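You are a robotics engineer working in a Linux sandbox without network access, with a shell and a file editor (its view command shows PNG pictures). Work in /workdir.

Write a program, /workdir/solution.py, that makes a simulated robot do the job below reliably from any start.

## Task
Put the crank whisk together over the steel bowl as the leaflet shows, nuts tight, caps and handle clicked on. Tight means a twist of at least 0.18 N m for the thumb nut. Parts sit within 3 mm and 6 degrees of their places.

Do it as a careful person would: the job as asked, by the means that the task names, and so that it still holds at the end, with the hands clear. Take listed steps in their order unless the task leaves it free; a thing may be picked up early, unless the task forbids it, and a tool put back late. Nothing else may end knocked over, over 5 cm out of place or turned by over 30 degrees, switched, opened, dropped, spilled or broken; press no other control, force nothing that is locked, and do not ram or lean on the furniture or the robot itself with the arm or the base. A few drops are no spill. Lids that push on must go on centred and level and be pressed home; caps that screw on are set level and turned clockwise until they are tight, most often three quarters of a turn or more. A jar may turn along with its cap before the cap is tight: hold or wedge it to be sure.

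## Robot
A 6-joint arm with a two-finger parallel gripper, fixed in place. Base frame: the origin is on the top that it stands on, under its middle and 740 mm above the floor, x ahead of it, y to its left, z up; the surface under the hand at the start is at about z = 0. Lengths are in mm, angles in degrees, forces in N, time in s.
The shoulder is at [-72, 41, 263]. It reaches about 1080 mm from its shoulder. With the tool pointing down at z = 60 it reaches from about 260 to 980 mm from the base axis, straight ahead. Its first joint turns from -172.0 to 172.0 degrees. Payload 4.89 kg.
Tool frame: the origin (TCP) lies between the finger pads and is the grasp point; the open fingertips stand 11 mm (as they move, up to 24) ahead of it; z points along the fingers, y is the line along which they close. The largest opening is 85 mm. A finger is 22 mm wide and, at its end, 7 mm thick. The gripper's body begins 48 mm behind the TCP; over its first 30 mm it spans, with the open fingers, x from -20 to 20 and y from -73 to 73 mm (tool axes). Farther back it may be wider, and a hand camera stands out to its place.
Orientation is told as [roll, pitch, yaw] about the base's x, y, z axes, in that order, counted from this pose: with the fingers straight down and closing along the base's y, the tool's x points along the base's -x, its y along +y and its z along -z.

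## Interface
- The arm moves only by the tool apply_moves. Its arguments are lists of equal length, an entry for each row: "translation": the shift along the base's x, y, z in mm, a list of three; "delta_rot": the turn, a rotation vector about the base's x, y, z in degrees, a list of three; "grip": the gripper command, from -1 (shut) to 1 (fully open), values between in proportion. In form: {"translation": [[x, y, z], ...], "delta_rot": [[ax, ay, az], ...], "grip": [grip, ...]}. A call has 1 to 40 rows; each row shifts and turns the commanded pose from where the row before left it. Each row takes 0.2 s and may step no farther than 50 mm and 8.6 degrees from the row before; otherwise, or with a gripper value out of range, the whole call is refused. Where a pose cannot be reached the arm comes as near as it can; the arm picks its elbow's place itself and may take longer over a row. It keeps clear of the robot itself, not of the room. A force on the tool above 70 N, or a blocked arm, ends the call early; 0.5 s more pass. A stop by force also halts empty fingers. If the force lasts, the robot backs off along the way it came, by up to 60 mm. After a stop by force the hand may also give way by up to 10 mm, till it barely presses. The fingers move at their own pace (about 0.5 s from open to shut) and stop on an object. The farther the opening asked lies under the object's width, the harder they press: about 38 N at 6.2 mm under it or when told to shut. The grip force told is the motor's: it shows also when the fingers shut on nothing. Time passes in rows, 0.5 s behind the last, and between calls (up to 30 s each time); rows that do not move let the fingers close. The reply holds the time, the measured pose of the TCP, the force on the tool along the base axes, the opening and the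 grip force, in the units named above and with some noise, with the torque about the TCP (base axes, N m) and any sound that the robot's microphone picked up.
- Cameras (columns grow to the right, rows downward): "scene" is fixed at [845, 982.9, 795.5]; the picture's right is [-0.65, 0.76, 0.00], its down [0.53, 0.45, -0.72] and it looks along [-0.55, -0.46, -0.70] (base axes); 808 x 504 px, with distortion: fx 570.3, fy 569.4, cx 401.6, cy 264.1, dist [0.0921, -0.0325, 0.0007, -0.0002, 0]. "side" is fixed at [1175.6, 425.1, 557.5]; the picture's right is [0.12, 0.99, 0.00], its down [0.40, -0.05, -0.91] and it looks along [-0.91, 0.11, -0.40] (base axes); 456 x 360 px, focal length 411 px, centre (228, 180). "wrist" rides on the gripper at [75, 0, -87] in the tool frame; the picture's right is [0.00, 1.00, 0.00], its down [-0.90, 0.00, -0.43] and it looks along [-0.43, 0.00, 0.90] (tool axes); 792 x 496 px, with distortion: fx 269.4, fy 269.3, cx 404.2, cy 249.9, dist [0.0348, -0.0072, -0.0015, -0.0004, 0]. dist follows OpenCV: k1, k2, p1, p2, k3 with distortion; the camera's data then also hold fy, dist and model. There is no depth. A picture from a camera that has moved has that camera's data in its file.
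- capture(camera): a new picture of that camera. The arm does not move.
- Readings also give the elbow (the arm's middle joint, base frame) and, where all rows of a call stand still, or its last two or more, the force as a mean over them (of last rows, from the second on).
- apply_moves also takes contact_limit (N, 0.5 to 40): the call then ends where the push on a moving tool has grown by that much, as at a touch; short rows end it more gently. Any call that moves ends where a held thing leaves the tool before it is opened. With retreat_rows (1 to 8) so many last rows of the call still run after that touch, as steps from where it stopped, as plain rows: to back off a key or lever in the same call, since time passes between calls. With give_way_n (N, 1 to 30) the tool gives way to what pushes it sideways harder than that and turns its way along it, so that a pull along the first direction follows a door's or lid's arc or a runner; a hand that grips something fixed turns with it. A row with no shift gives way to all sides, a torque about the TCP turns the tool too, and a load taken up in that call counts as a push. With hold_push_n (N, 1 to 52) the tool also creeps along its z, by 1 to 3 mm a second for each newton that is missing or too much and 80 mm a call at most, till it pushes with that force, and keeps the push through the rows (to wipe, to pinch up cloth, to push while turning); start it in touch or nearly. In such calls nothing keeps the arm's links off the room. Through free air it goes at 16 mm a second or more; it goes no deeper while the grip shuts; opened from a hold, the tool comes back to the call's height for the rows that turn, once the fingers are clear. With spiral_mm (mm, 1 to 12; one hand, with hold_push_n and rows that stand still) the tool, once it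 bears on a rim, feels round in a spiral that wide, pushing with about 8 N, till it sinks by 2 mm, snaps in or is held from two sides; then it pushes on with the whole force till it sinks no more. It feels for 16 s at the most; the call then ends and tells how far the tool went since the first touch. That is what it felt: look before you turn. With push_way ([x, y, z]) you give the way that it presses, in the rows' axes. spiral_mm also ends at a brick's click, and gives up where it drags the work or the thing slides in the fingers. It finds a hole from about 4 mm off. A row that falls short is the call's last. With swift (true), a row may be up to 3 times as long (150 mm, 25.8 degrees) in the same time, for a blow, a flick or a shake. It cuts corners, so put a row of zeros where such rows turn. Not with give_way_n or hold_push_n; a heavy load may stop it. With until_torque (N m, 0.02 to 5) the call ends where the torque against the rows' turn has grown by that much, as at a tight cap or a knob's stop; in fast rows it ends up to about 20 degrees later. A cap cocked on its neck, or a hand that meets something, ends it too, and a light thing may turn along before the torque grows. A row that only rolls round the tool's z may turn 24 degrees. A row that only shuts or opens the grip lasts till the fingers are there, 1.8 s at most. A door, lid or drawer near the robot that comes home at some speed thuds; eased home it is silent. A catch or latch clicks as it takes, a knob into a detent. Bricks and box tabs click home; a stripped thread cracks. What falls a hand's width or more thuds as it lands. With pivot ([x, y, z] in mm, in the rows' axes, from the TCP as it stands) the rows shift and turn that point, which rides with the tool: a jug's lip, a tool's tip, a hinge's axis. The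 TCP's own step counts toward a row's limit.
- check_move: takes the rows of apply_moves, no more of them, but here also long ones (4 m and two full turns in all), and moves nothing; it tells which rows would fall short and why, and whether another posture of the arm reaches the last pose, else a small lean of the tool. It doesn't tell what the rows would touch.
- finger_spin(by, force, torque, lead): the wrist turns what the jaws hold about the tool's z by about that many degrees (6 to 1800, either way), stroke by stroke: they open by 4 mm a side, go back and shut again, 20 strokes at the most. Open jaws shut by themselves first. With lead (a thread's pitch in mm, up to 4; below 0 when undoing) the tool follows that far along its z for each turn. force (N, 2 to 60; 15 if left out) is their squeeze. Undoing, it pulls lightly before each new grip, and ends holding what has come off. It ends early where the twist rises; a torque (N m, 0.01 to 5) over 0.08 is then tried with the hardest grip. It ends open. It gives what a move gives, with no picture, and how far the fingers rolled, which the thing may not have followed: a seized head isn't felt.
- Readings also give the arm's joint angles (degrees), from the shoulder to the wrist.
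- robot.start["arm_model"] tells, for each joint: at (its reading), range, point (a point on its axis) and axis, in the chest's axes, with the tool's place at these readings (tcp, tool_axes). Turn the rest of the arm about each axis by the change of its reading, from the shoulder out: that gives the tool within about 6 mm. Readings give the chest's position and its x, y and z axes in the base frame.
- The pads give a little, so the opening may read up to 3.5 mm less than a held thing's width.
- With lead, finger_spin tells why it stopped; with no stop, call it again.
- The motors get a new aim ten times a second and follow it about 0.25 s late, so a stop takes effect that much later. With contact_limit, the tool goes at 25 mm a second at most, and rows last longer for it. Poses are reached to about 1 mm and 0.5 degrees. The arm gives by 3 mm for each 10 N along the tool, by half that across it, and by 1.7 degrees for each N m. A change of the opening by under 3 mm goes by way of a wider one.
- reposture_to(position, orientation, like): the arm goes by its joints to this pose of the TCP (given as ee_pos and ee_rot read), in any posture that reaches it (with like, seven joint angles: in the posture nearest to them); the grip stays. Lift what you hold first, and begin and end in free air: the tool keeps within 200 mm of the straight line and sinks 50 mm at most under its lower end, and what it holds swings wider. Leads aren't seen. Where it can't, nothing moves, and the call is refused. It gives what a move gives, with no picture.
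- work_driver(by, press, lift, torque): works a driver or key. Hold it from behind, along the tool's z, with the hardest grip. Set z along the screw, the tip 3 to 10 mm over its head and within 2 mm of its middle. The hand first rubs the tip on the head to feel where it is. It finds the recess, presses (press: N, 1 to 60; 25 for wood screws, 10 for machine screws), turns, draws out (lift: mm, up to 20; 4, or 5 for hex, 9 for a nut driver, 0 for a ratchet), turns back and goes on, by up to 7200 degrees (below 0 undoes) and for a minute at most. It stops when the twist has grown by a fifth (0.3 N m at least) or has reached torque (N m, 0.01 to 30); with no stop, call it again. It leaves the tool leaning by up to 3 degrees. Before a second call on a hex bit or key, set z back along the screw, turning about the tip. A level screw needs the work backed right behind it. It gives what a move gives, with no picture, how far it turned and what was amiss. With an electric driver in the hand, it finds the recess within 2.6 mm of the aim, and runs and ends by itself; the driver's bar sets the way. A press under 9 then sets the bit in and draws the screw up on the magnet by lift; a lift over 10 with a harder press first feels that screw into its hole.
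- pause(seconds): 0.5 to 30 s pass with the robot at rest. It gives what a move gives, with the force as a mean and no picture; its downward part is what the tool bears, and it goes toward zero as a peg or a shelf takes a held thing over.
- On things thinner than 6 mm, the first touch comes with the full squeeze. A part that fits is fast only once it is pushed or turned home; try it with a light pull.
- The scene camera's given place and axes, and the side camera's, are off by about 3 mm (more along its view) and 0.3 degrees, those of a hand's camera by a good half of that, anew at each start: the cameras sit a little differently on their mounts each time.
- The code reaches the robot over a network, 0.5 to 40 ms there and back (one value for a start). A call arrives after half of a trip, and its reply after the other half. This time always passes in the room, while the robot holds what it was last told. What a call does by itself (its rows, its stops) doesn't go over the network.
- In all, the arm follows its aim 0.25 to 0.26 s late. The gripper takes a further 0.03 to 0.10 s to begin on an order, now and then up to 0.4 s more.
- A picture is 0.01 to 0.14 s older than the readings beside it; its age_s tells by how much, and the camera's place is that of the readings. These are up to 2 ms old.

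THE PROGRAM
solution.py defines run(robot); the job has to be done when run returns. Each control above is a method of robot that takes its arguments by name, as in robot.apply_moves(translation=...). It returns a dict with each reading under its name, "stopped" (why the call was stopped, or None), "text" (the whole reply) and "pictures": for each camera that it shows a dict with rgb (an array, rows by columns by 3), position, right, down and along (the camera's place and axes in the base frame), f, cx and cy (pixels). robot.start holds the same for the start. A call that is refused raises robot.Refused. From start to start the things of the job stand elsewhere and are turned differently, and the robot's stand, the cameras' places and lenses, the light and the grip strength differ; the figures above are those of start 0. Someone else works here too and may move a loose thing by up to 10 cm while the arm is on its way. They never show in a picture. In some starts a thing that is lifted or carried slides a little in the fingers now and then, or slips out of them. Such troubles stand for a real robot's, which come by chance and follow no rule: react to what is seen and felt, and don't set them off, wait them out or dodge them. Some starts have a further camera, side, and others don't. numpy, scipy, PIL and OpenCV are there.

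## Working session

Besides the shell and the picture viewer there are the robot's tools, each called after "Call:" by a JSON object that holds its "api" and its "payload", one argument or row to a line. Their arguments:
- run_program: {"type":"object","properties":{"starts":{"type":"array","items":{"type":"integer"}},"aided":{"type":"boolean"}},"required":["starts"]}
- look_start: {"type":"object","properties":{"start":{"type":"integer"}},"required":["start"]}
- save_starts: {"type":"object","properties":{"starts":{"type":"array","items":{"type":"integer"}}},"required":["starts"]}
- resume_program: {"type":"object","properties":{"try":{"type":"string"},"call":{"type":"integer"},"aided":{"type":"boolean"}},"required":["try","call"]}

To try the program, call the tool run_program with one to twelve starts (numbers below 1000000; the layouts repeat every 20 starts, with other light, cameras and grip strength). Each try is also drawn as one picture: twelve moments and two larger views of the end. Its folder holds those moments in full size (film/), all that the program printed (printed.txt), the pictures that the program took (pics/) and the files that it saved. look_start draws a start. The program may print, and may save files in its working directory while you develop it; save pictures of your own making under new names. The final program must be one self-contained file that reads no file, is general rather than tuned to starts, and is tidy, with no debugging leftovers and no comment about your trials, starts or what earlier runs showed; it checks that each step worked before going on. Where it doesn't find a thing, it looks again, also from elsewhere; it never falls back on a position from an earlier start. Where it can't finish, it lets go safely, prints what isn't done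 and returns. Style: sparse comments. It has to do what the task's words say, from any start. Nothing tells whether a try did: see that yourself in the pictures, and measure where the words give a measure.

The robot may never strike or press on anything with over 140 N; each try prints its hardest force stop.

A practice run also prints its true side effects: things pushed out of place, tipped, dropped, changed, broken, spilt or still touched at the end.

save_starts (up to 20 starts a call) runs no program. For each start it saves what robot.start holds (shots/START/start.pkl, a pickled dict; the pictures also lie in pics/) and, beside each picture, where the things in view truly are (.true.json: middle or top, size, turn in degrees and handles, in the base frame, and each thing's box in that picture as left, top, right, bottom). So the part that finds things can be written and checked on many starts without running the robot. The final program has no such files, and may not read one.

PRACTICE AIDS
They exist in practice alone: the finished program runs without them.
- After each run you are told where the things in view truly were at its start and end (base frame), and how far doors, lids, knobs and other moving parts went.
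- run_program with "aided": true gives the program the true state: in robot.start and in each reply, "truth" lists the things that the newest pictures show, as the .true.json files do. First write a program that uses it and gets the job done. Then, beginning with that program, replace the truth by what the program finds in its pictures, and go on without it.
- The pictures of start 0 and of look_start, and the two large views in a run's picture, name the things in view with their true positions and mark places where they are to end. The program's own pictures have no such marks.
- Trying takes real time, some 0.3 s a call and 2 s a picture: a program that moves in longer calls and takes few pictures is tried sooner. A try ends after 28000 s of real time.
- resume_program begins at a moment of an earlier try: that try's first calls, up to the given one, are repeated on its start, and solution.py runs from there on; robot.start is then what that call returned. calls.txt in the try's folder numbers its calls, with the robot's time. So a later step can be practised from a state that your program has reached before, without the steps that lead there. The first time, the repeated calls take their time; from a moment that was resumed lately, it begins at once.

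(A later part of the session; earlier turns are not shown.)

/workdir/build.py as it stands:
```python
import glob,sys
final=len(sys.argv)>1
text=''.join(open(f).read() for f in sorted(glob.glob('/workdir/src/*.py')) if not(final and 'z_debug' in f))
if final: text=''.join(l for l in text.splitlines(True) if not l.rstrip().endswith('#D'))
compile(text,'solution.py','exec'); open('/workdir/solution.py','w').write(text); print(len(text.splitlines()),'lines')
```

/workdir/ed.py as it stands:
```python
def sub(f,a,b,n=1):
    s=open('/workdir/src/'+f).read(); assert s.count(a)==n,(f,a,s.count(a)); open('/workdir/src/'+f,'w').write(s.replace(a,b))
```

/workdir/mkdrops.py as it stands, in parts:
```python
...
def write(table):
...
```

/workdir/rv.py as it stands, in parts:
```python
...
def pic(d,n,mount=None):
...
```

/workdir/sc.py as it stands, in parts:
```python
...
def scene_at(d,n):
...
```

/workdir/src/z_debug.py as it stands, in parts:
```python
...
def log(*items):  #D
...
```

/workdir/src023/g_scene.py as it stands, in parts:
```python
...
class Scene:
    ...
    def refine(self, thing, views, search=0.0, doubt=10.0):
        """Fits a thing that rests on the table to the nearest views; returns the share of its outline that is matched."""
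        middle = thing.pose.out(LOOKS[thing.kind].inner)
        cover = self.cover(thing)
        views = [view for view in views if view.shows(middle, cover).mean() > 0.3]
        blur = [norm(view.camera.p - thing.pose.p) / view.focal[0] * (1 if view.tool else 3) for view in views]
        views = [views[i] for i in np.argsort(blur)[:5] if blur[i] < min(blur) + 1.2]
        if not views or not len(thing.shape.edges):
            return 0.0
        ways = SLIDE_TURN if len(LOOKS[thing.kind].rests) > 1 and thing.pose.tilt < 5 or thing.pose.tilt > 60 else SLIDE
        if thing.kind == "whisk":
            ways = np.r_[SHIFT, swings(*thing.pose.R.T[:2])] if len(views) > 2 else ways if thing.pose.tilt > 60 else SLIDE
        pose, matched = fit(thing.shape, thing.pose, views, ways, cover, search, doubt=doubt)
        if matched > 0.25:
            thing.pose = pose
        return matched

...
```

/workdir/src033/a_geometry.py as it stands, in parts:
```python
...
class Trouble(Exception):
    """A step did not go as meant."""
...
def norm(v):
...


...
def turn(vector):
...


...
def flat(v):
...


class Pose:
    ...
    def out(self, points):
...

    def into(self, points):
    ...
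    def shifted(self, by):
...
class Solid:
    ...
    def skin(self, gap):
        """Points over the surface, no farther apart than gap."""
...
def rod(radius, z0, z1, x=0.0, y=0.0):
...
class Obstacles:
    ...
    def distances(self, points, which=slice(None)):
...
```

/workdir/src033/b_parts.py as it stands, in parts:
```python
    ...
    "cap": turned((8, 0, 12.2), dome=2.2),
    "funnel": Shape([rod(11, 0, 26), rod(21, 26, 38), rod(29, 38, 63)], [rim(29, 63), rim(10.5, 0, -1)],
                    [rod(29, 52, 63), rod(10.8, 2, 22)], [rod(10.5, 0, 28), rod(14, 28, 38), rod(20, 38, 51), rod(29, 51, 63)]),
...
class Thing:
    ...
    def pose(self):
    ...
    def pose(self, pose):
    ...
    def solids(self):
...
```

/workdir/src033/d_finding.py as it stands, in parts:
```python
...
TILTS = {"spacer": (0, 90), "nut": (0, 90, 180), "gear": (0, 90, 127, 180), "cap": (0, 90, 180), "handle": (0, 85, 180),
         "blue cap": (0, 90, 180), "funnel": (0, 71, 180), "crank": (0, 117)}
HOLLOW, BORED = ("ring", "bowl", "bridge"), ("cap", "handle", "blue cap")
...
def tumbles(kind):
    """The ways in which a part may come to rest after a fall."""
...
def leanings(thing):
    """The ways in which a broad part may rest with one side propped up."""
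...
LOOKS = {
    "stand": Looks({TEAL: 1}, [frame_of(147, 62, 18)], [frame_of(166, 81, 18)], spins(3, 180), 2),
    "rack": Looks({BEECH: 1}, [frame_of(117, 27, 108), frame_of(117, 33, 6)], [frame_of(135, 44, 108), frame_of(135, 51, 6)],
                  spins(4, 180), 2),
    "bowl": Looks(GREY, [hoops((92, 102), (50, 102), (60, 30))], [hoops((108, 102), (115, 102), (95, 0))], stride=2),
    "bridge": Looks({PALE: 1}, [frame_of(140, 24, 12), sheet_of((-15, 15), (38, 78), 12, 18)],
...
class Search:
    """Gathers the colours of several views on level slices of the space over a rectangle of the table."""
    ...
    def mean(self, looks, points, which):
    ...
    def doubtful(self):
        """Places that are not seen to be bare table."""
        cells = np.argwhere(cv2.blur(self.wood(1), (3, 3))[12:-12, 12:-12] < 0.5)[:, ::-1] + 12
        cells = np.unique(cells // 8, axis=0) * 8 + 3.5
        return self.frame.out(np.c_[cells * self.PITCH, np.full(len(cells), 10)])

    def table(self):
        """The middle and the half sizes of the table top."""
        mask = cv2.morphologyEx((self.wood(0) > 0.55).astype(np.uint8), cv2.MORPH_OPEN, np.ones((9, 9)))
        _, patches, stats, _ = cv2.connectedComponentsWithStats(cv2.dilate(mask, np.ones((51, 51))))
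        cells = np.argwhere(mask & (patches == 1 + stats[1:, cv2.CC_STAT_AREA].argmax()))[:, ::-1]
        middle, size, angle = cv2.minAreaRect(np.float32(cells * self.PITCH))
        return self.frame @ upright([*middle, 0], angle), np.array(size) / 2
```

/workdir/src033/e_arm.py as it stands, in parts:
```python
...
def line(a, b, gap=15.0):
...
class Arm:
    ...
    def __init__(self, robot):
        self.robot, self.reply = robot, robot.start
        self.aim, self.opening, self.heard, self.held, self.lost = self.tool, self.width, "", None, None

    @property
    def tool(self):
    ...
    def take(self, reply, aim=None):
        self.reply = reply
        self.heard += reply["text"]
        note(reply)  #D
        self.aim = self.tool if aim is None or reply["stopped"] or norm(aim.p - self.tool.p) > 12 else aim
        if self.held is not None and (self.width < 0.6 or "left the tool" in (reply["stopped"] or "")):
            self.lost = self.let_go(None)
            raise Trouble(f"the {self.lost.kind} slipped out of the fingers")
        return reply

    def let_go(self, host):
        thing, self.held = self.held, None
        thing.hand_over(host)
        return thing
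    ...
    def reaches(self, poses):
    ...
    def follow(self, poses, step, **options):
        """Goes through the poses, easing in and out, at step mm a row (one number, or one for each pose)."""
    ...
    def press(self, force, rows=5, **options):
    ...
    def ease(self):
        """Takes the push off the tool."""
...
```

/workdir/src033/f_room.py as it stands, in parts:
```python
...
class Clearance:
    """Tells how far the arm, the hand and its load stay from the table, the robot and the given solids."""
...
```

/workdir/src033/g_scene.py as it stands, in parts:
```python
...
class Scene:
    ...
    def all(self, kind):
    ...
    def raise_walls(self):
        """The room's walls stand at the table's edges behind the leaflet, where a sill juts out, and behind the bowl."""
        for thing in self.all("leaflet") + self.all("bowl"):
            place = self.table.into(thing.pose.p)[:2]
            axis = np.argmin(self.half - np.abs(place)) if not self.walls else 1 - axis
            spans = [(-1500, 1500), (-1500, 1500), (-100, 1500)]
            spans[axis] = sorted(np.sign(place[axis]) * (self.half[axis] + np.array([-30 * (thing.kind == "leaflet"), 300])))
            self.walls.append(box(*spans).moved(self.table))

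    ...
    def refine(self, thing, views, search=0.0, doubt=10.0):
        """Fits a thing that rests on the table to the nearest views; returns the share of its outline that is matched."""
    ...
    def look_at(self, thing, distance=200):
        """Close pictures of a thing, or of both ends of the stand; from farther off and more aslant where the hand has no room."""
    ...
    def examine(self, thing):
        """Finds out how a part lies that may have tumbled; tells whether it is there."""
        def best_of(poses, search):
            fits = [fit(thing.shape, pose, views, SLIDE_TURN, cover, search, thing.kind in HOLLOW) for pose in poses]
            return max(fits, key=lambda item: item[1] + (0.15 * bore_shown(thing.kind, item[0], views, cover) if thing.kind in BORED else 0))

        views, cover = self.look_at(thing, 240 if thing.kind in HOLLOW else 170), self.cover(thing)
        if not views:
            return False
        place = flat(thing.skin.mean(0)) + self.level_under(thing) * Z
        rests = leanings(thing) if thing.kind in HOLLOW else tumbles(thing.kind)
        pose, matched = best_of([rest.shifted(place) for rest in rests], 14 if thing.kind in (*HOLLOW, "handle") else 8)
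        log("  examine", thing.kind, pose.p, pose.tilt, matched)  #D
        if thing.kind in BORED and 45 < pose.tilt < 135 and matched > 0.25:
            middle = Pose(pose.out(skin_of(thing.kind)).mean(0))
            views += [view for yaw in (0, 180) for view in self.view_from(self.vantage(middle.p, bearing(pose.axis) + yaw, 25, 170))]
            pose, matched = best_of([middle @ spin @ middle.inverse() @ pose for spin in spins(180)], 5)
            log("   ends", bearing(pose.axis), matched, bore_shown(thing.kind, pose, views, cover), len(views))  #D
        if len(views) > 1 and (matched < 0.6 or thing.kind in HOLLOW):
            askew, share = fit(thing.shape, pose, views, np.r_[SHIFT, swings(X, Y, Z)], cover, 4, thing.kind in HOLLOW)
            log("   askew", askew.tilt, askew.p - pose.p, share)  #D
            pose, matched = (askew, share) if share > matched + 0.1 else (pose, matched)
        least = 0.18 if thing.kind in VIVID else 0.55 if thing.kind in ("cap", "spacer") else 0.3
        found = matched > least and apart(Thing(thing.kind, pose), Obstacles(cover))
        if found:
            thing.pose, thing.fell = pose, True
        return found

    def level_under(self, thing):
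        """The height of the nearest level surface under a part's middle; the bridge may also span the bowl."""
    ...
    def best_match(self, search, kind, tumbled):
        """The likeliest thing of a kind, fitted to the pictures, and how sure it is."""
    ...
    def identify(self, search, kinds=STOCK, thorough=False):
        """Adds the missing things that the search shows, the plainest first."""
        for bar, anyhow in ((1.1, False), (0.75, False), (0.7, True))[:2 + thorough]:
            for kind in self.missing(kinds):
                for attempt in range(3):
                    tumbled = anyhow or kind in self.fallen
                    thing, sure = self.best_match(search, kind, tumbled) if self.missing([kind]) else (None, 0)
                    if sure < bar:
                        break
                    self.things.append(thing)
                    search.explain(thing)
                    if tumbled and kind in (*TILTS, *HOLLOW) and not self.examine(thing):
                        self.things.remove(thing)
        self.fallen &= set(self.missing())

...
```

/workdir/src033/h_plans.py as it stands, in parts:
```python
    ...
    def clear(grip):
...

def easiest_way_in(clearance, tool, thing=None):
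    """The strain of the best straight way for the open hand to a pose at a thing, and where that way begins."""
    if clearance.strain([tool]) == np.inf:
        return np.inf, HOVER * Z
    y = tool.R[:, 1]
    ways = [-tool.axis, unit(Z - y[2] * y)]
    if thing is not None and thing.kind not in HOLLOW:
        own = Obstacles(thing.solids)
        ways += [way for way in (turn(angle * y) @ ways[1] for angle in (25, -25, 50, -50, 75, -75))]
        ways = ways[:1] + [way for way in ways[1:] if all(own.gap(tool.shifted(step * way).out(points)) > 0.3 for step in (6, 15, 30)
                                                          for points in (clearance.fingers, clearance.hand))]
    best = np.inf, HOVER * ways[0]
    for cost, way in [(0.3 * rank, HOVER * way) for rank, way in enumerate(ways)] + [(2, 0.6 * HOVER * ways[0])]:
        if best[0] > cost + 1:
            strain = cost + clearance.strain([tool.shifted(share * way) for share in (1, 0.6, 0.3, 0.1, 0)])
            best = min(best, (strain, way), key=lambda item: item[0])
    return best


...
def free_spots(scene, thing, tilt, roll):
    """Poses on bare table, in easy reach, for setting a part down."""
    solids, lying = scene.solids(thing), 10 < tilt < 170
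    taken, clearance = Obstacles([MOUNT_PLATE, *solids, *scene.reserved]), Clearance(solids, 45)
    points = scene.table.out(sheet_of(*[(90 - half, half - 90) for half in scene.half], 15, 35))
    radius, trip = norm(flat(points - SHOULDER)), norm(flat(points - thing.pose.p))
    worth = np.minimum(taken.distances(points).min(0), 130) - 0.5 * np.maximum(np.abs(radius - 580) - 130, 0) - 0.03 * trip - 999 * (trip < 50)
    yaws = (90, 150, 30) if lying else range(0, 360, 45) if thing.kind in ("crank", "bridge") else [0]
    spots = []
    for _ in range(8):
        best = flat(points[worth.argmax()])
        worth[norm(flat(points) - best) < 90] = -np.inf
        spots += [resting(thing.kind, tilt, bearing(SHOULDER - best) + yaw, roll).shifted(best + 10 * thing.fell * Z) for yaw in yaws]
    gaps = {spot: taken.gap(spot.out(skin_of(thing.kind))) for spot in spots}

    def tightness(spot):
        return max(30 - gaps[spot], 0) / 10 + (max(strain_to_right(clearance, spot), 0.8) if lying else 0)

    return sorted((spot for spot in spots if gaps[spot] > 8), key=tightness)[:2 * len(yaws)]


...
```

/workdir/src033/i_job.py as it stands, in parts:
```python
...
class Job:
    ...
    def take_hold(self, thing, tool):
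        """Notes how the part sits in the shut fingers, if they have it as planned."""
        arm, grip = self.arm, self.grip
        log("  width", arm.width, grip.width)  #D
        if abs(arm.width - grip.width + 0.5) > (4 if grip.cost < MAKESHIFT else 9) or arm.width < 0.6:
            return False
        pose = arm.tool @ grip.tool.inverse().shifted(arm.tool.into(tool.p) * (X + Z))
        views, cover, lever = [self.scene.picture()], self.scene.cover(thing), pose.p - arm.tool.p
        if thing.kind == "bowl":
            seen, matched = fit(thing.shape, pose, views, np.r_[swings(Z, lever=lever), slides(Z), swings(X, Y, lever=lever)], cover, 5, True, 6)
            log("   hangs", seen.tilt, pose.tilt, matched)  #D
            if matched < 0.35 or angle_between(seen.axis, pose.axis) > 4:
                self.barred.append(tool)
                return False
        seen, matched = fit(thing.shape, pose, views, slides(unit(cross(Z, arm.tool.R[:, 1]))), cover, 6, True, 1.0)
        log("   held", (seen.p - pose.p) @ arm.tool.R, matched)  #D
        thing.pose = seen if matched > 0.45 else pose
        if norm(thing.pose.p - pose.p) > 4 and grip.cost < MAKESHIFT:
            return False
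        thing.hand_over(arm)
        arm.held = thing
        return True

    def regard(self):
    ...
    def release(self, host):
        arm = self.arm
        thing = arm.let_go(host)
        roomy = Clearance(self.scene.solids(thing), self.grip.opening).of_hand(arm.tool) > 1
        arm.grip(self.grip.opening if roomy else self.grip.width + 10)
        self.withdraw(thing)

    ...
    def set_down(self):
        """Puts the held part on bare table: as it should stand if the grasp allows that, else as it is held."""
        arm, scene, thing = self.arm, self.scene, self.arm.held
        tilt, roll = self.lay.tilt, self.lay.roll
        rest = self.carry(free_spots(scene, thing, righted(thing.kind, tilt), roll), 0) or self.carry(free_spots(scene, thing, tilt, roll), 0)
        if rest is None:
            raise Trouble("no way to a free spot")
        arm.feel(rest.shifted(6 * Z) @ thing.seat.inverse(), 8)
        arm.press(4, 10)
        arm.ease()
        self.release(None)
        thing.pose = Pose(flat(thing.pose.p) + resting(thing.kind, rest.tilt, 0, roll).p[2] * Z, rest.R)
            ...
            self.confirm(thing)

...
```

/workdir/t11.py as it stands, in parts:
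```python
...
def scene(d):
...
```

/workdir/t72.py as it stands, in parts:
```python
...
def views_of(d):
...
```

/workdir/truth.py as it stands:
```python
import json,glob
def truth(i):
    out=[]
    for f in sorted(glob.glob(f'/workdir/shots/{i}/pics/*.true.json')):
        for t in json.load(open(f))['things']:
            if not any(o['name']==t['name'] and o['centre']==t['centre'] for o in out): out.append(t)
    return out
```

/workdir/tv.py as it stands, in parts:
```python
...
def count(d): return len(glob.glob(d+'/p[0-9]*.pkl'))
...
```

View /workdir/v/a.png

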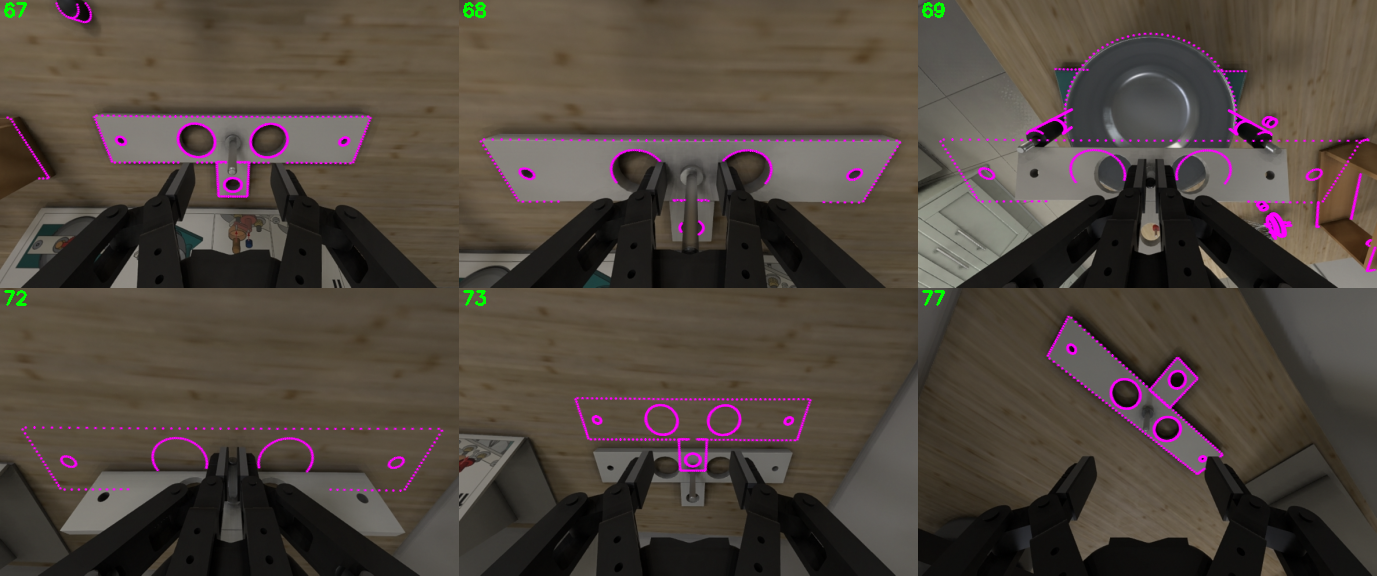

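```bash
cd /workdir; cat > e40.py <<'E'
from ed import sub
sub('d_finding.py','''        """The middle and the half sizes of the table top."""
        mask = cv2.morphologyEx((self.wood(0) > 0.55).astype(np.uint8), cv2.MORPH_OPEN, np.ones((9, 9)))
''','''        """The middle and the half sizes of the table top; narrow patches of its colour beyond its edges do not count."""
        wood = self.wood(0)
        mask = cv2.morphologyEx((wood > 0.55).astype(np.uint8), cv2.MORPH_OPEN, np.ones((9, 9)))
''')
sub('d_finding.py','''[:, ::-1]
        middle, size, angle = cv2.minAreaRect''','''[:, ::-1]
        for way in turn(cv2.minAreaRect(np.float32(cells))[2] * Z).T[:2, :2]:
            counts, edges = np.histogram(np.argwhere(wood > 0.35)[:, ::-1] @ way, np.arange(-927, 928, 9))
            broad = edges[:-1][counts > 0.2 * counts.max()]
            cells = cells[(cells @ way > broad[0] - 9) & (cells @ way < broad[-1] + 18)]
        middle, size, angle = cv2.minAreaRect''')
sub('g_scene.py','''            spans[axis] = sorted(np.sign(place[axis]) * (self.half[axis] + np.array([-30 * (thing.kind == "leaflet"), 300])))
''','''            near = self.half[axis] - 30 if thing.kind == "leaflet" else max(self.half[axis], abs(place[axis]) + 110)
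            spans[axis] = sorted(np.sign(place[axis]) * np.array([near, near + 330]))
''')
sub('g_scene.py','''        views, cover = self.look_at(thing, 240 if thing.kind in HOLLOW else 170), self.cover(thing)
''','''        if thing.kind == "whisk":
            return self.refine(thing, self.look_at(thing), 8) > 0.25
        views, cover = self.look_at(thing, 240 if thing.kind in HOLLOW else 170), self.cover(thing)
''')
sub('g_scene.py','if tumbled and kind in (*TILTS, *HOLLOW) and not self.examine(thing):','if tumbled and kind in (*TILTS, *HOLLOW, "whisk") and not self.examine(thing):')
sub('b_parts.py','[rod(11, 0, 26), rod(21, 26, 38), rod(29, 38, 63)]','[rod(11, 0, 28), rod(19, 28, 38), rod(25, 38, 46), rod(29, 46, 63)]')
sub('d_finding.py','"funnel": (0, 71, 180)','"funnel": (0, 69, 180)')
sub('h_plans.py','def easiest_way_in(clearance, tool, thing=None):','def easiest_way_in(clearance, tool, thing=None, possible=lambda way: True):')
sub('h_plans.py','''            best = min(best, (strain, way), key=lambda item: item[0])
''','''            if strain < best[0] and possible(way):
                best = strain, way
''')
sub('h_plans.py','''    worth = np.minimum(taken.distances(points).min(0), 130) - 0.5 * np.maximum(np.abs(radius - 580) - 130, 0) - 0.03 * trip - 999 * (trip < 50)
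''','''    room = np.minimum(taken.distances(points).min(0), (scene.half - np.abs(scene.table.into(points)[:, :2])).min(1) - 10)
    worth = np.minimum(room, 130) - 0.5 * np.maximum(np.abs(radius - 580) - 130, 0) - 0.03 * trip - 999 * (trip < 50)
''')
sub('i_job.py','''        arm = self.arm
        self.safe = arm.aim.shifted(easiest_way_in(Clearance(self.scene.solids(thing), arm.opening), arm.aim, thing)[1])
        arm.follow([self.safe], 12)
        self.safe = None
''','''        arm, self.safe = self.arm, None
        clearance = Clearance(self.scene.solids(thing), arm.opening)
        way = easiest_way_in(clearance, arm.aim, thing, lambda way: arm.reaches(line(arm.aim, arm.aim.shifted(way))))[1]
        with contextlib.suppress(Trouble):
            arm.follow([arm.aim.shifted(way)], 12)
''')
sub('i_job.py','''        arm.press(4, 10)
        arm.ease()
''','''        if arm.press(4, 10)["force"][2] < 1.5 and thing.skin[:, 2].min() < -12:
            scene.reserved = [*scene.reserved, rod(150, 0, 50, *rest.p[:2])]
            raise Trouble("nothing bears it there")
        arm.ease()
''')
sub('i_job.py','''        arm.held = thing
        return True
''','''        arm.held, arm.span = thing, arm.width
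        return True
''')
sub('e_arm.py','''        self.aim, self.opening, self.heard, self.held, self.lost = self.tool, self.width, "", None, None
''','''        self.aim, self.opening, self.heard = self.tool, self.width, ""
        self.held, self.span, self.lost = None, 0.0, None
''')
sub('e_arm.py','''            raise Trouble(f"the {self.lost.kind} slipped out of the fingers")
''','''            raise Trouble(f"the {self.lost.kind} slipped out of the fingers")
        if self.held is not None and self.width < self.span - 12:
            thing, self.span = self.held, self.width
            thing.pose, thing.fell = thing.pose.shifted(min(self.tool.p[2] - 14 - thing.skin[:, 2].max(), 0) * Z), True
            raise Trouble(f"the {thing.kind} slid down and hangs by its top")
''')
E
python3 e40.py; grep -n "^def rod" -A4 src/a_geometry.py; python3 build.py; cat src/f_room.py; cat src/z_debug.py | head -70
```

```text
167:def rod(radius, z0, z1, x=0.0, y=0.0):
168-    return Solid(Pose([x, y, (z0 + z1) / 2]), [radius, radius, (z1 - z0) / 2], True)
169-
170-
171-class Obstacles:
2307 lines


# ---------------------------------------------------------------- keeping clear

def with_margin(gap, margin):
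    """A gap less its margin, most of which may be given up where there is no other way."""
    return max(gap - margin, gap / margin - 0.25) if gap > 0 else gap - margin


class Clearance:
    """Tells how far the arm, the hand and its load stay from the table, the robot and the given solids."""
    BODY, POST = Obstacles([BASE_COLUMN, POLE]), Obstacles([POLE])

    def __init__(self, solids, width, load=None):
        self.obstacles = Obstacles([MOUNT_PLATE, *solids])
        self.fingers, self.hand = hand_skin(round(width))
        self.load = load

    def of_hand(self, tool):
        fingers, hand = tool.out(self.fingers), tool.out(self.hand)
        if fingers[:, 2].min() < 0.7:
            return -1.0
        gap = min(self.obstacles.gap(fingers) - 1, with_margin(self.obstacles.gap(hand), 4), hand[:, 2].min() - 4)
        if self.load is not None:
            load = tool.out(self.load)
            gap = min(gap, self.obstacles.gap(load) - 2, load[:, 2].min() - 2)
        return gap

    def of_arm(self, q):
        tool, upper, fore, wrist = skeleton(q)
        balls = np.vstack([upper[2:], fore, wrist])
        hand = np.vstack([tool.out(self.hand[::5]), *([] if self.load is None else [tool.out(self.load[::5])])])
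        outer = np.vstack([np.c_[hand, np.zeros(len(hand))], wrist])
        inner = np.vstack([upper[:9], fore[:5]])
        own = (norm(outer[:, None, :3] - inner[:, :3]) - outer[:, None, 3] - inner[:, 3]).min()
        return min(with_margin(self.obstacles.gap(balls[:, :3], balls[:, 3]), 8), (balls[:, 2] - balls[:, 3]).min() - 8, own,
                   self.BODY.gap(outer[:, :3], outer[:, 3]), self.POST.gap(balls[3:, :3], balls[3:, 3]))

    def strain(self, poses):
        """How tight a short way is; infinite where it is blocked or out of reach."""
        total, last = 0.0, None
        for tool in poses:
            q = posture(tool)
            if q is None or (last is not None and np.abs(q - last).max() > 45):
                return np.inf
            gap, last = min(self.of_hand(tool), self.of_arm(q)), q
            if gap < 0:
                return np.inf
            total += 12 / (gap + 1) + 4 / (leeway(q) + 3)
        return total / len(poses)

    def gap(self, tool):
        q = posture(tool, 30)
        return -99.0 if q is None else min(self.of_hand(tool), self.of_arm(q), 10 * leeway(q))

    def lowest(self, tool):
        return min(tool.out(points)[:, 2].min() for points in (self.fingers, self.hand, self.load) if points is not None)


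class Lattice:
    """Poses round the joints' straight way from start to goal: shifted to the sides, and to several heights."""
    ASIDE, LEVELS = np.arange(-200, 201, 50.0), np.array([40, 70, 105, 140, 175, 210, 250, 290, 340, 400])

    def __init__(self, clearance, start, goal):
        first, last = posture(start, np.inf), posture(goal, np.inf)
        count = int(np.abs((last - first) * [2, 2, 1.5, 1, 1, 0.7]).max() / 7) + 2
        self.clearance, self.spine = clearance, [start, *(skeleton(q)[0] for q in np.linspace(first, last, count + 1)[1:-1]), goal]
        lows = np.array([clearance.lowest(tool) for tool in self.spine])
        self.levels = np.unique([*self.LEVELS[np.abs(self.LEVELS[:, None] - lows[[0, -1]]).min(1) > 12], *lows[[0, -1]]])
        chord = flat(goal.p - start.p)
        aside = unit(cross(Z, chord) if norm(chord) > 60 else flat(goal.p - SHOULDER))
        ground = np.array([tool.p - low * Z for tool, low in zip(self.spine, lows)])[:, None] + self.ASIDE[:, None] * aside
        self.places = ground[:, :, None] + self.levels[:, None] * Z
        self.nodes = np.arange(self.places[..., 0].size).reshape(self.places.shape[:3])
        self.ends = [self.nodes[i, len(self.ASIDE) // 2, np.searchsorted(self.levels, lows[i])] for i in (0, -1)]

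    def pose(self, node):
        index = np.unravel_index(node, self.nodes.shape)
        return Pose(self.places[index], self.spine[index[0]].R)

    def links(self):
        """The nodes at both ends of each link, and its length, in which turning counts too."""
        padded = np.pad(self.nodes, 1, constant_values=-1)
        pairs = np.hstack([[self.nodes.ravel(), np.roll(padded, shift, (0, 1, 2))[1:-1, 1:-1, 1:-1].ravel()]
                           for shift in itertools.product((0, -1), (-1, 0, 1), (-1, 0, 1)) if any(shift)])
        a, b = pairs[:, pairs[1] >= 0]
        turned_by = np.cumsum([0] + [norm(turn_vector(u.R @ v.R.T)) for u, v in zip(self.spine, self.spine[1:])])
        spots = np.c_[self.places.reshape(-1, 3), np.repeat(3 * turned_by, self.nodes[0].size)]
        return a, b, norm(spots[b] - spots[a]) + 1

    def way(self, tolls):
        """The cheapest clear way with the gap before each of its poses, or None; gaps are worked out only where needed."""
        (a, b, lengths), (start, goal) = self.links(), self.ends
        gaps = np.full(self.nodes.size, np.nan)
        gaps[start] = self.clearance.gap(self.pose(start))
        least, guesses, narrows = min(gaps[start] - 0.5, 0), np.full(self.nodes.size, 99.0), np.full(len(a), np.nan)

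        def price(gap):
            return np.where(gap < least, np.inf, (np.maximum(25 - gap, 0) / 5) ** 3)

        for _ in range(200):
            gap = np.where(np.isnan(gaps), guesses, gaps)
            rates = tolls.ravel() + price(gap)
            weights = lengths * (1 + (rates[a] + rates[b]) / 2 + price(np.nan_to_num(narrows, nan=99.0)))
            cost, before = dijkstra(sparse.csr_matrix((weights, (a, b)), 2 * gaps.shape), indices=start, return_predecessors=True)
            if cost[goal] == np.inf:
                return None
            path = [goal]
            while path[0] != start:
                path.insert(0, before[path[0]])
            fresh = [node for node in path if np.isnan(gaps[node])]
            for node in fresh:
                gaps[node] = self.clearance.gap(self.pose(node))
                if gaps[node] < 20 and self.clearance.of_hand(self.pose(node)) <= gaps[node]:
                    below = slice(node - node % len(self.levels), node)
                    guesses[below] = np.minimum(guesses[below], max(gaps[node], 1))
            if fresh:
                continue
            used = [np.flatnonzero((a == u) & (b == v))[0] for u, v in zip(path, path[1:])]
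            unsure = [i for i in used if np.isnan(narrows[i]) and gaps[a[i]] + gaps[b[i]] < lengths[i] + 10]
            for i in unsure:
                narrows[i] = min(map(self.clearance.gap, line(self.pose(a[i]), self.pose(b[i]), 10)))
            if all(narrows[i] > min(gaps[a[i]], gaps[b[i]], 25) - 3 and narrows[i] >= least for i in unsure):
                return [self.pose(node) for node in path[1:]], np.fmin(np.minimum(gaps[a], gaps[b]), narrows)[used]
        return None


import pickle, time, traceback  #D
DEBUG = {"n": 0, "calls": 0}  #D
#D
#D
def log(*items):  #D
    def text(x):  #D
        if isinstance(x, (float, np.floating)): return f"{x:.2f}"  #D
        if isinstance(x, np.ndarray): return "[" + " ".join(f"{v:.1f}" for v in x.ravel()) + "]"  #D
        if isinstance(x, (list, tuple)): return "(" + " ".join(map(text, x)) + ")"  #D
        return str(x)  #D
    with open("log.txt", "a") as f: print(*map(text, items), file=f)  #D
#D
#D
def note(reply):  #D
    DEBUG["calls"] += 1  #D
    with open("replies.txt", "a") as f: print(DEBUG["calls"], reply["text"].replace("\n", " | "), file=f)  #D
    sounds = [line for line in reply["text"].splitlines() if any(w in line for w in ("sound", "heard", "click", "thud", "crack"))]  #D
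    if reply["stopped"] or sounds: log("   ! call", DEBUG["calls"], str(reply["stopped"]).split(";")[0][:110], *sounds)  #D
#D
#D
def keep(view, scene, reply):  #D
    DEBUG["n"] += 1  #D
    log(f"   pic {DEBUG['n']}")  #D
    pickle.dump(dict(tool=(view.tool.p, view.tool.R), width=view.width, mount=(view.mount.p, view.mount.R), focal=view.focal, centre=view.centre, dist=view.dist, png=cv2.imencode(".png", view.rgb)[1], state=state(scene), truth=reply.get("truth"), time=scene.arm.reply["time_s"]), open(f"p{DEBUG['n']:03d}.pkl", "wb"))  #D
#D
#D
def state(scene):  #D
    hosts = [None if t.host is None else -1 if t.host is scene.arm else scene.things.index(t.host) for t in scene.things]  #D
    return dict(things=[(t.kind, t.pose.p, t.pose.R, h) for t, h in zip(scene.things, hosts)], tint=scene.tint, half=scene.half, table=None if scene.table is None else (scene.table.p, scene.table.R))  #D
#D
#D
def dump(scene):  #D
    import resource  #D
    log("END", scene.arm.reply["time_s"], time.process_time(), resource.getrusage(resource.RUSAGE_SELF).ru_maxrss // 1000, "MB")  #D
    pickle.dump(state(scene), open("end.pkl", "wb"))  #D
#D
#D
DROPS, UNTIL = [], 99  #D
TESTS = {}  #D
#D
#D
def pick_test(robot):  #D
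    global DROPS, UNTIL  #D
    for key, (drops, until) in TESTS.items():  #D
        if norm(np.array(robot.start["ee_pos"][:2]) - key) < 2: DROPS, UNTIL = list(drops), until  #D
#D
#D
def test_drop(job):  #D
    kind, tilt, height, *aside = DROPS.pop(0)  #D
    arm, scene, thing = job.arm, job.scene, job.arm.held  #D
    log("TEST DROP", kind, tilt, height)  #D
    spots = [spot.shifted(height * Z) for spot in free_spots(scene, thing, tilt, 90)]  #D
    if aside: spots = [job.goal @ Pose([*aside[0], height], turn(tilt * X) @ turn(aside[1] * Z))]  #D
    if job.carry(spots, 0) is None: log("   no way to drop"); return  #D
    job.safe = None  #D
    arm.lost = arm.let_go(None)  #D
    arm.grip(arm.width + 25)  #D
    raise Trouble("test drop")  #D
```

```bash
cd /workdir; cat > t76.py <<'E'
from sc import *
import dev
dev.log=lambda *a:print(*[np.round(x,2) if isinstance(x,(float,np.ndarray,np.floating)) else x for x in a])
d='runs/033_start57'
for n in (130,137,144,151,158,165,172):
    sc,v=scene_at(d,n); f=sc.all('funnel')[0]
    views=[pic(d,k) for k in (n,n+1,n+2)]
    sc.look_at=lambda *a:views
    print(n,f.pose.p.round(),round(f.pose.tilt),sc.examine(f))
# the search that precedes it
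for n in (134,141,148,155,162):
    sc,v=scene_at(d,n); views=[pic(d,k) for k in (n,n+1,n+2)]
    S=Search(views,Pose(np.array([783.,-73,0])),(230,230),sc.things)
    t,s=sc.best_match(S,'funnel',True); print(n,'best',t.pose.p.round(),round(t.pose.tilt),round(s,2))
E
python3 t76.py 2>&1 | grep -v "candidate"; cat > t77.py <<'E'
from t72 import *
for d in ('033_start53','032_start9','030_start39','033_start55','030_start30','030_start20'):
    V,m=views_of('runs/'+d); T,h=Search(V,Pose(m),(950,950)).table(); print(d,T.p.round(),round(T.yaw,1),(2*h).round())
E
python3 t77.py
```

```text
  examine funnel [ 770.95 -109.05   10.49] 69.0 0.2
   askew 73.39 [-0.37 -0.5   2.34] 0.2
130 [780. -30.  29.] 90 True
  examine funnel [795.4  -40.6   10.49] 69.0 0.23
   askew 66.72 [ 0.99 -1.09 -1.4 ] 0.23
137 [ 793. -113.   15.] 71 True
  examine funnel [795.46 -40.62  10.49] 69.0 0.22
   askew 68.13 [-0.42 -0.64 -0.96] 0.23
144 [ 809. -108.   15.] 71 True
  examine funnel [777.72 -72.09  63.  ] 180.0 0.2
   askew 178.19 [-0.76 -0.11 -0.09] 0.22
151 [ 750. -101.   15.] 71 True
  examine funnel [822.51 -80.99  10.49] 69.0 0.22
   askew 69.98 [0.11 0.07 0.65] 0.22
158 [ 772. -113.   15.] 71 True
  examine funnel [ 791.08 -111.47   10.49] 69.0 0.21
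   askew 71.3 [-0.39 -1.33  1.34] 0.2
165 [ 772. -113.   15.] 71 True
  examine funnel [791.01 -57.57  10.49] 69.0 0.37
   askew 67.63 [-6.76  1.59 -1.47] 0.79
172 [772. -90.  63.] 180 True
134 best [ 815. -103.   10.] 69 0.84
141 best [ 773. -111.   10.] 69 0.92
148 best [ 755. -106.   10.] 69 0.89
155 best [ 792. -110.   10.] 69 0.84
162 best [ 772. -114.   10.] 69 0.95
033_start53 [329. 511.   0.] 90.0 [1344.  855.]
032_start9 [433. 179.   0.] 89.8 [ 858. 1355.]
030_start39 [455. 324.   0.] 89.8 [ 869. 1366.]
033_start55 [ 318. -424.    0.] 0.4 [ 867. 1401.]
030_start30 [391. 177.   0.] 0.1 [1336.  869.]
030_start20 [ 66. 513.   0.] 45.0 [1387.  885.]
```

```bash
cd /workdir; python3 - <<'E'
from ed import sub
sub('g_scene.py','''        place = flat(thing.skin.mean(0)) + self.level_under(thing) * Z
        rests = leanings(thing) if thing.kind in HOLLOW else tumbles(thing.kind)
        pose, matched = best_of([rest.shifted(place) for rest in rests], 14 if thing.kind in (*HOLLOW, "handle") else 8)
''','''        core, level = LOOKS[thing.kind].inner.mean(0), self.level_under(thing) * Z
        rests = leanings(thing) if thing.kind in HOLLOW else tumbles(thing.kind)
        poses = [rest.shifted(flat(thing.pose.out(core) - rest.out(core)) + level) for rest in rests]
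        pose, matched = best_of(poses, 14 if thing.kind in (*HOLLOW, "handle", "funnel") else 8)
''')
E
python3 build.py; python3 t76.py 2>&1 | grep -v "candidate" | head -22; grep -l "examine" runs/03[0-3]*/log.txt runs/02[6-9]*/log.txt | wc -l
```

```text
2308 lines
  examine funnel [780.2  -22.17  10.49] 69.0 0.2
   askew 69.53 [1.56 0.07 1.24] 0.21
130 [780. -30.  29.] 90 True
  examine funnel [779.14 -13.5   10.49] 69.0 0.69
137 [ 793. -113.   15.] 71 True
  examine funnel [775.39 -14.53  10.49] 69.0 0.46
   askew 68.16 [ 3.44  0.5  -0.89] 0.71
144 [ 809. -108.   15.] 71 True
  examine funnel [780.63 -14.6   10.49] 69.0 0.31
   askew 69.0 [-1.4   0.77 -1.09] 0.65
151 [ 750. -101.   15.] 71 True
  examine funnel [779.19 -13.56  10.49] 69.0 0.68
158 [ 772. -113.   15.] 71 True
  examine funnel [779.19 -13.38  10.49] 69.0 0.71
165 [ 772. -113.   15.] 71 True
  examine funnel [782.21 -54.21  10.49] 69.0 0.48
   askew 67.63 [ 2.   -1.75 -1.47] 0.79
172 [772. -90.  63.] 180 True
134 best [ 815. -103.   10.] 69 0.84
141 best [ 773. -111.   10.] 69 0.92
148 best [ 755. -106.   10.] 69 0.89
155 best [ 792. -110.   10.] 69 0.84
27
```

```bash
cd /workdir; cat > t78.py <<'E'
from sc import *
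import dev,re
out=[]
dev.log=lambda *a:out.append(a)
for d in sorted(glob.glob('runs/03[0-3]_*')+glob.glob('runs/02[7-9]_*')):
    try: L=[l.strip() for l in open(d+'/log.txt') if 'candidate' not in l and 'short' not in l and 'way' not in l]
    except: continue
    for i,l in enumerate(L):
        m=re.match(r'examine (.*?) \[(.*?)\] (\S+) (\S+)',l)
        if not m or m[1] in HOLLOW or (m[1]=='funnel' and '57' in d): continue
        pics=[]; j=i-1
        while L[j].startswith('pic') and len(pics)<3: pics.insert(0,int(L[j][4:])); j-=1
        if not pics: continue
        try:
            sc,v=scene_at(d,pics[-1]); p=np.array(m[2].split(),float)
            f=min(sc.all(m[1]),key=lambda t:norm(t.pose.p-p)); views=[pic(d,k) for k in pics]
            sc.look_at=lambda *a:list(views); sc.view_from=lambda *a:[]; out.clear(); sc.examine(f)
            e=[o for o in out if 'examine' in o[0]][0]
            print(d[5:],m[1],'old',m[3],m[4],'new',round(e[3]),round(e[4],2),'moved',round(norm(e[2]-p)), '<<<' if e[4]<float(m[4])-0.1 else '')
        except Exception as ex: print(d,m[1],'ERR',repr(ex)[:60])
E
timeout 550 python3 t78.py
```

```text
032_start1 spacer old 0.00 0.98 new 0 0.98 moved 0 
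032_start9 cap old 90.00 0.78 new 90 0.78 moved 0 
032_start9 cap old 90.00 0.67 new 90 0.67 moved 0 
032_start9 cap old 0.00 0.98 new 0 0.98 moved 0 
033_start51 spacer old 0.00 0.96 new 0 0.96 moved 0 
033_start57 spacer old 90.00 0.80 new 90 0.8 moved 0 
033_start57 spacer old 0.00 0.86 new 0 0.86 moved 0 
033_start58 handle old 85.00 0.61 new 85 0.61 moved 0 
033_start58 handle old 0.00 0.60 new 0 0.6 moved 0 
033_start59 gear old 0.00 0.62 new 0 0.62 moved 0 
```

```bash
cd /workdir; sed -i "s#glob.glob('runs/03\[0-3\]_\*')+glob.glob('runs/02\[7-9\]_\*')#glob.glob('runs/02[0-6]_*')#" t78.py; timeout 550 python3 t78.py | awk '{print}' | tr '\n' ';' | sed 's/_start/_/g; s/\.00//g' | cut -c1-5000
```

```text
(no output)
```

```bash
cd /workdir; ls runs | sed 's/_start.*//' | sort | uniq -c | tr '\n' ' '; grep -c "examine" runs/0[12]*/log.txt | grep -v ":0" | tr '\n' ' ' | cut -c1-900; df -h . | tail -1
```

```text
      1 002       1 003       1 004       1 005       1 006       1 007       1 008       1 009      10 018       2 019       1 020      10 021       1 022      10 023       2 024      10 025      10 027       1 028       1 029      10 030      10 031       8 032      10 033 runs/025_start0/log.txt:6 runs/025_start13/log.txt:10 runs/025_start16/log.txt:3 runs/025_start17/log.txt:1 runs/025_start18/log.txt:1 runs/025_start2/log.txt:3 runs/025_start7/log.txt:1 runs/027_start0/log.txt:2 runs/027_start11/log.txt:3 runs/027_start14/log.txt:3 runs/027_start15/log.txt:5 runs/027_start16/log.txt:9 runs/027_start19/log.txt:4 runs/027_start3/log.txt:30 runs/027_start4/log.txt:12 
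/dev/vda        252G   12G   70G  15% /
```

```bash
cd /workdir; cat mkdrops.py; python3 - <<'E'
import mkdrops
mkdrops.write({0:([('funnel',180,25),('crank',117,30)],99),
 1:([('whisk',85,60),('funnel',90,30),('blue cap',180,10)],99),
 2:([('whisk',129,30),('gear',127,15)],11),
 4:([('nut',180,10),('whisk',40,40),('funnel',130,60)],14),
 6:([('whisk',120,70),('whisk',60,20),('crank',170,30)],15),
 7:([('funnel',60,40),('handle',160,30)],99)})
E
python3 build.py; python3 -c "import ast;ast.parse(open('/workdir/solution.py').read())"
```

```text
# mkdrops.py: writes the per-start test table into z_debug (empty table = normal)
import pickle,re,sys
def write(table):
    X={s:pickle.load(open(f'/workdir/shots/{s}/start.pkl','rb'))['ee_pos'] for s in table}
    T={(X[s][0],X[s][1]):v for s,v in table.items()}
    t=open('/workdir/src/z_debug.py').read()
    t=re.sub(r'TESTS = .*  #D',f'TESTS = {T!r}  #D',t)
    open('/workdir/src/z_debug.py','w').write(t)
if __name__=='__main__': write({})
2308 lines
```

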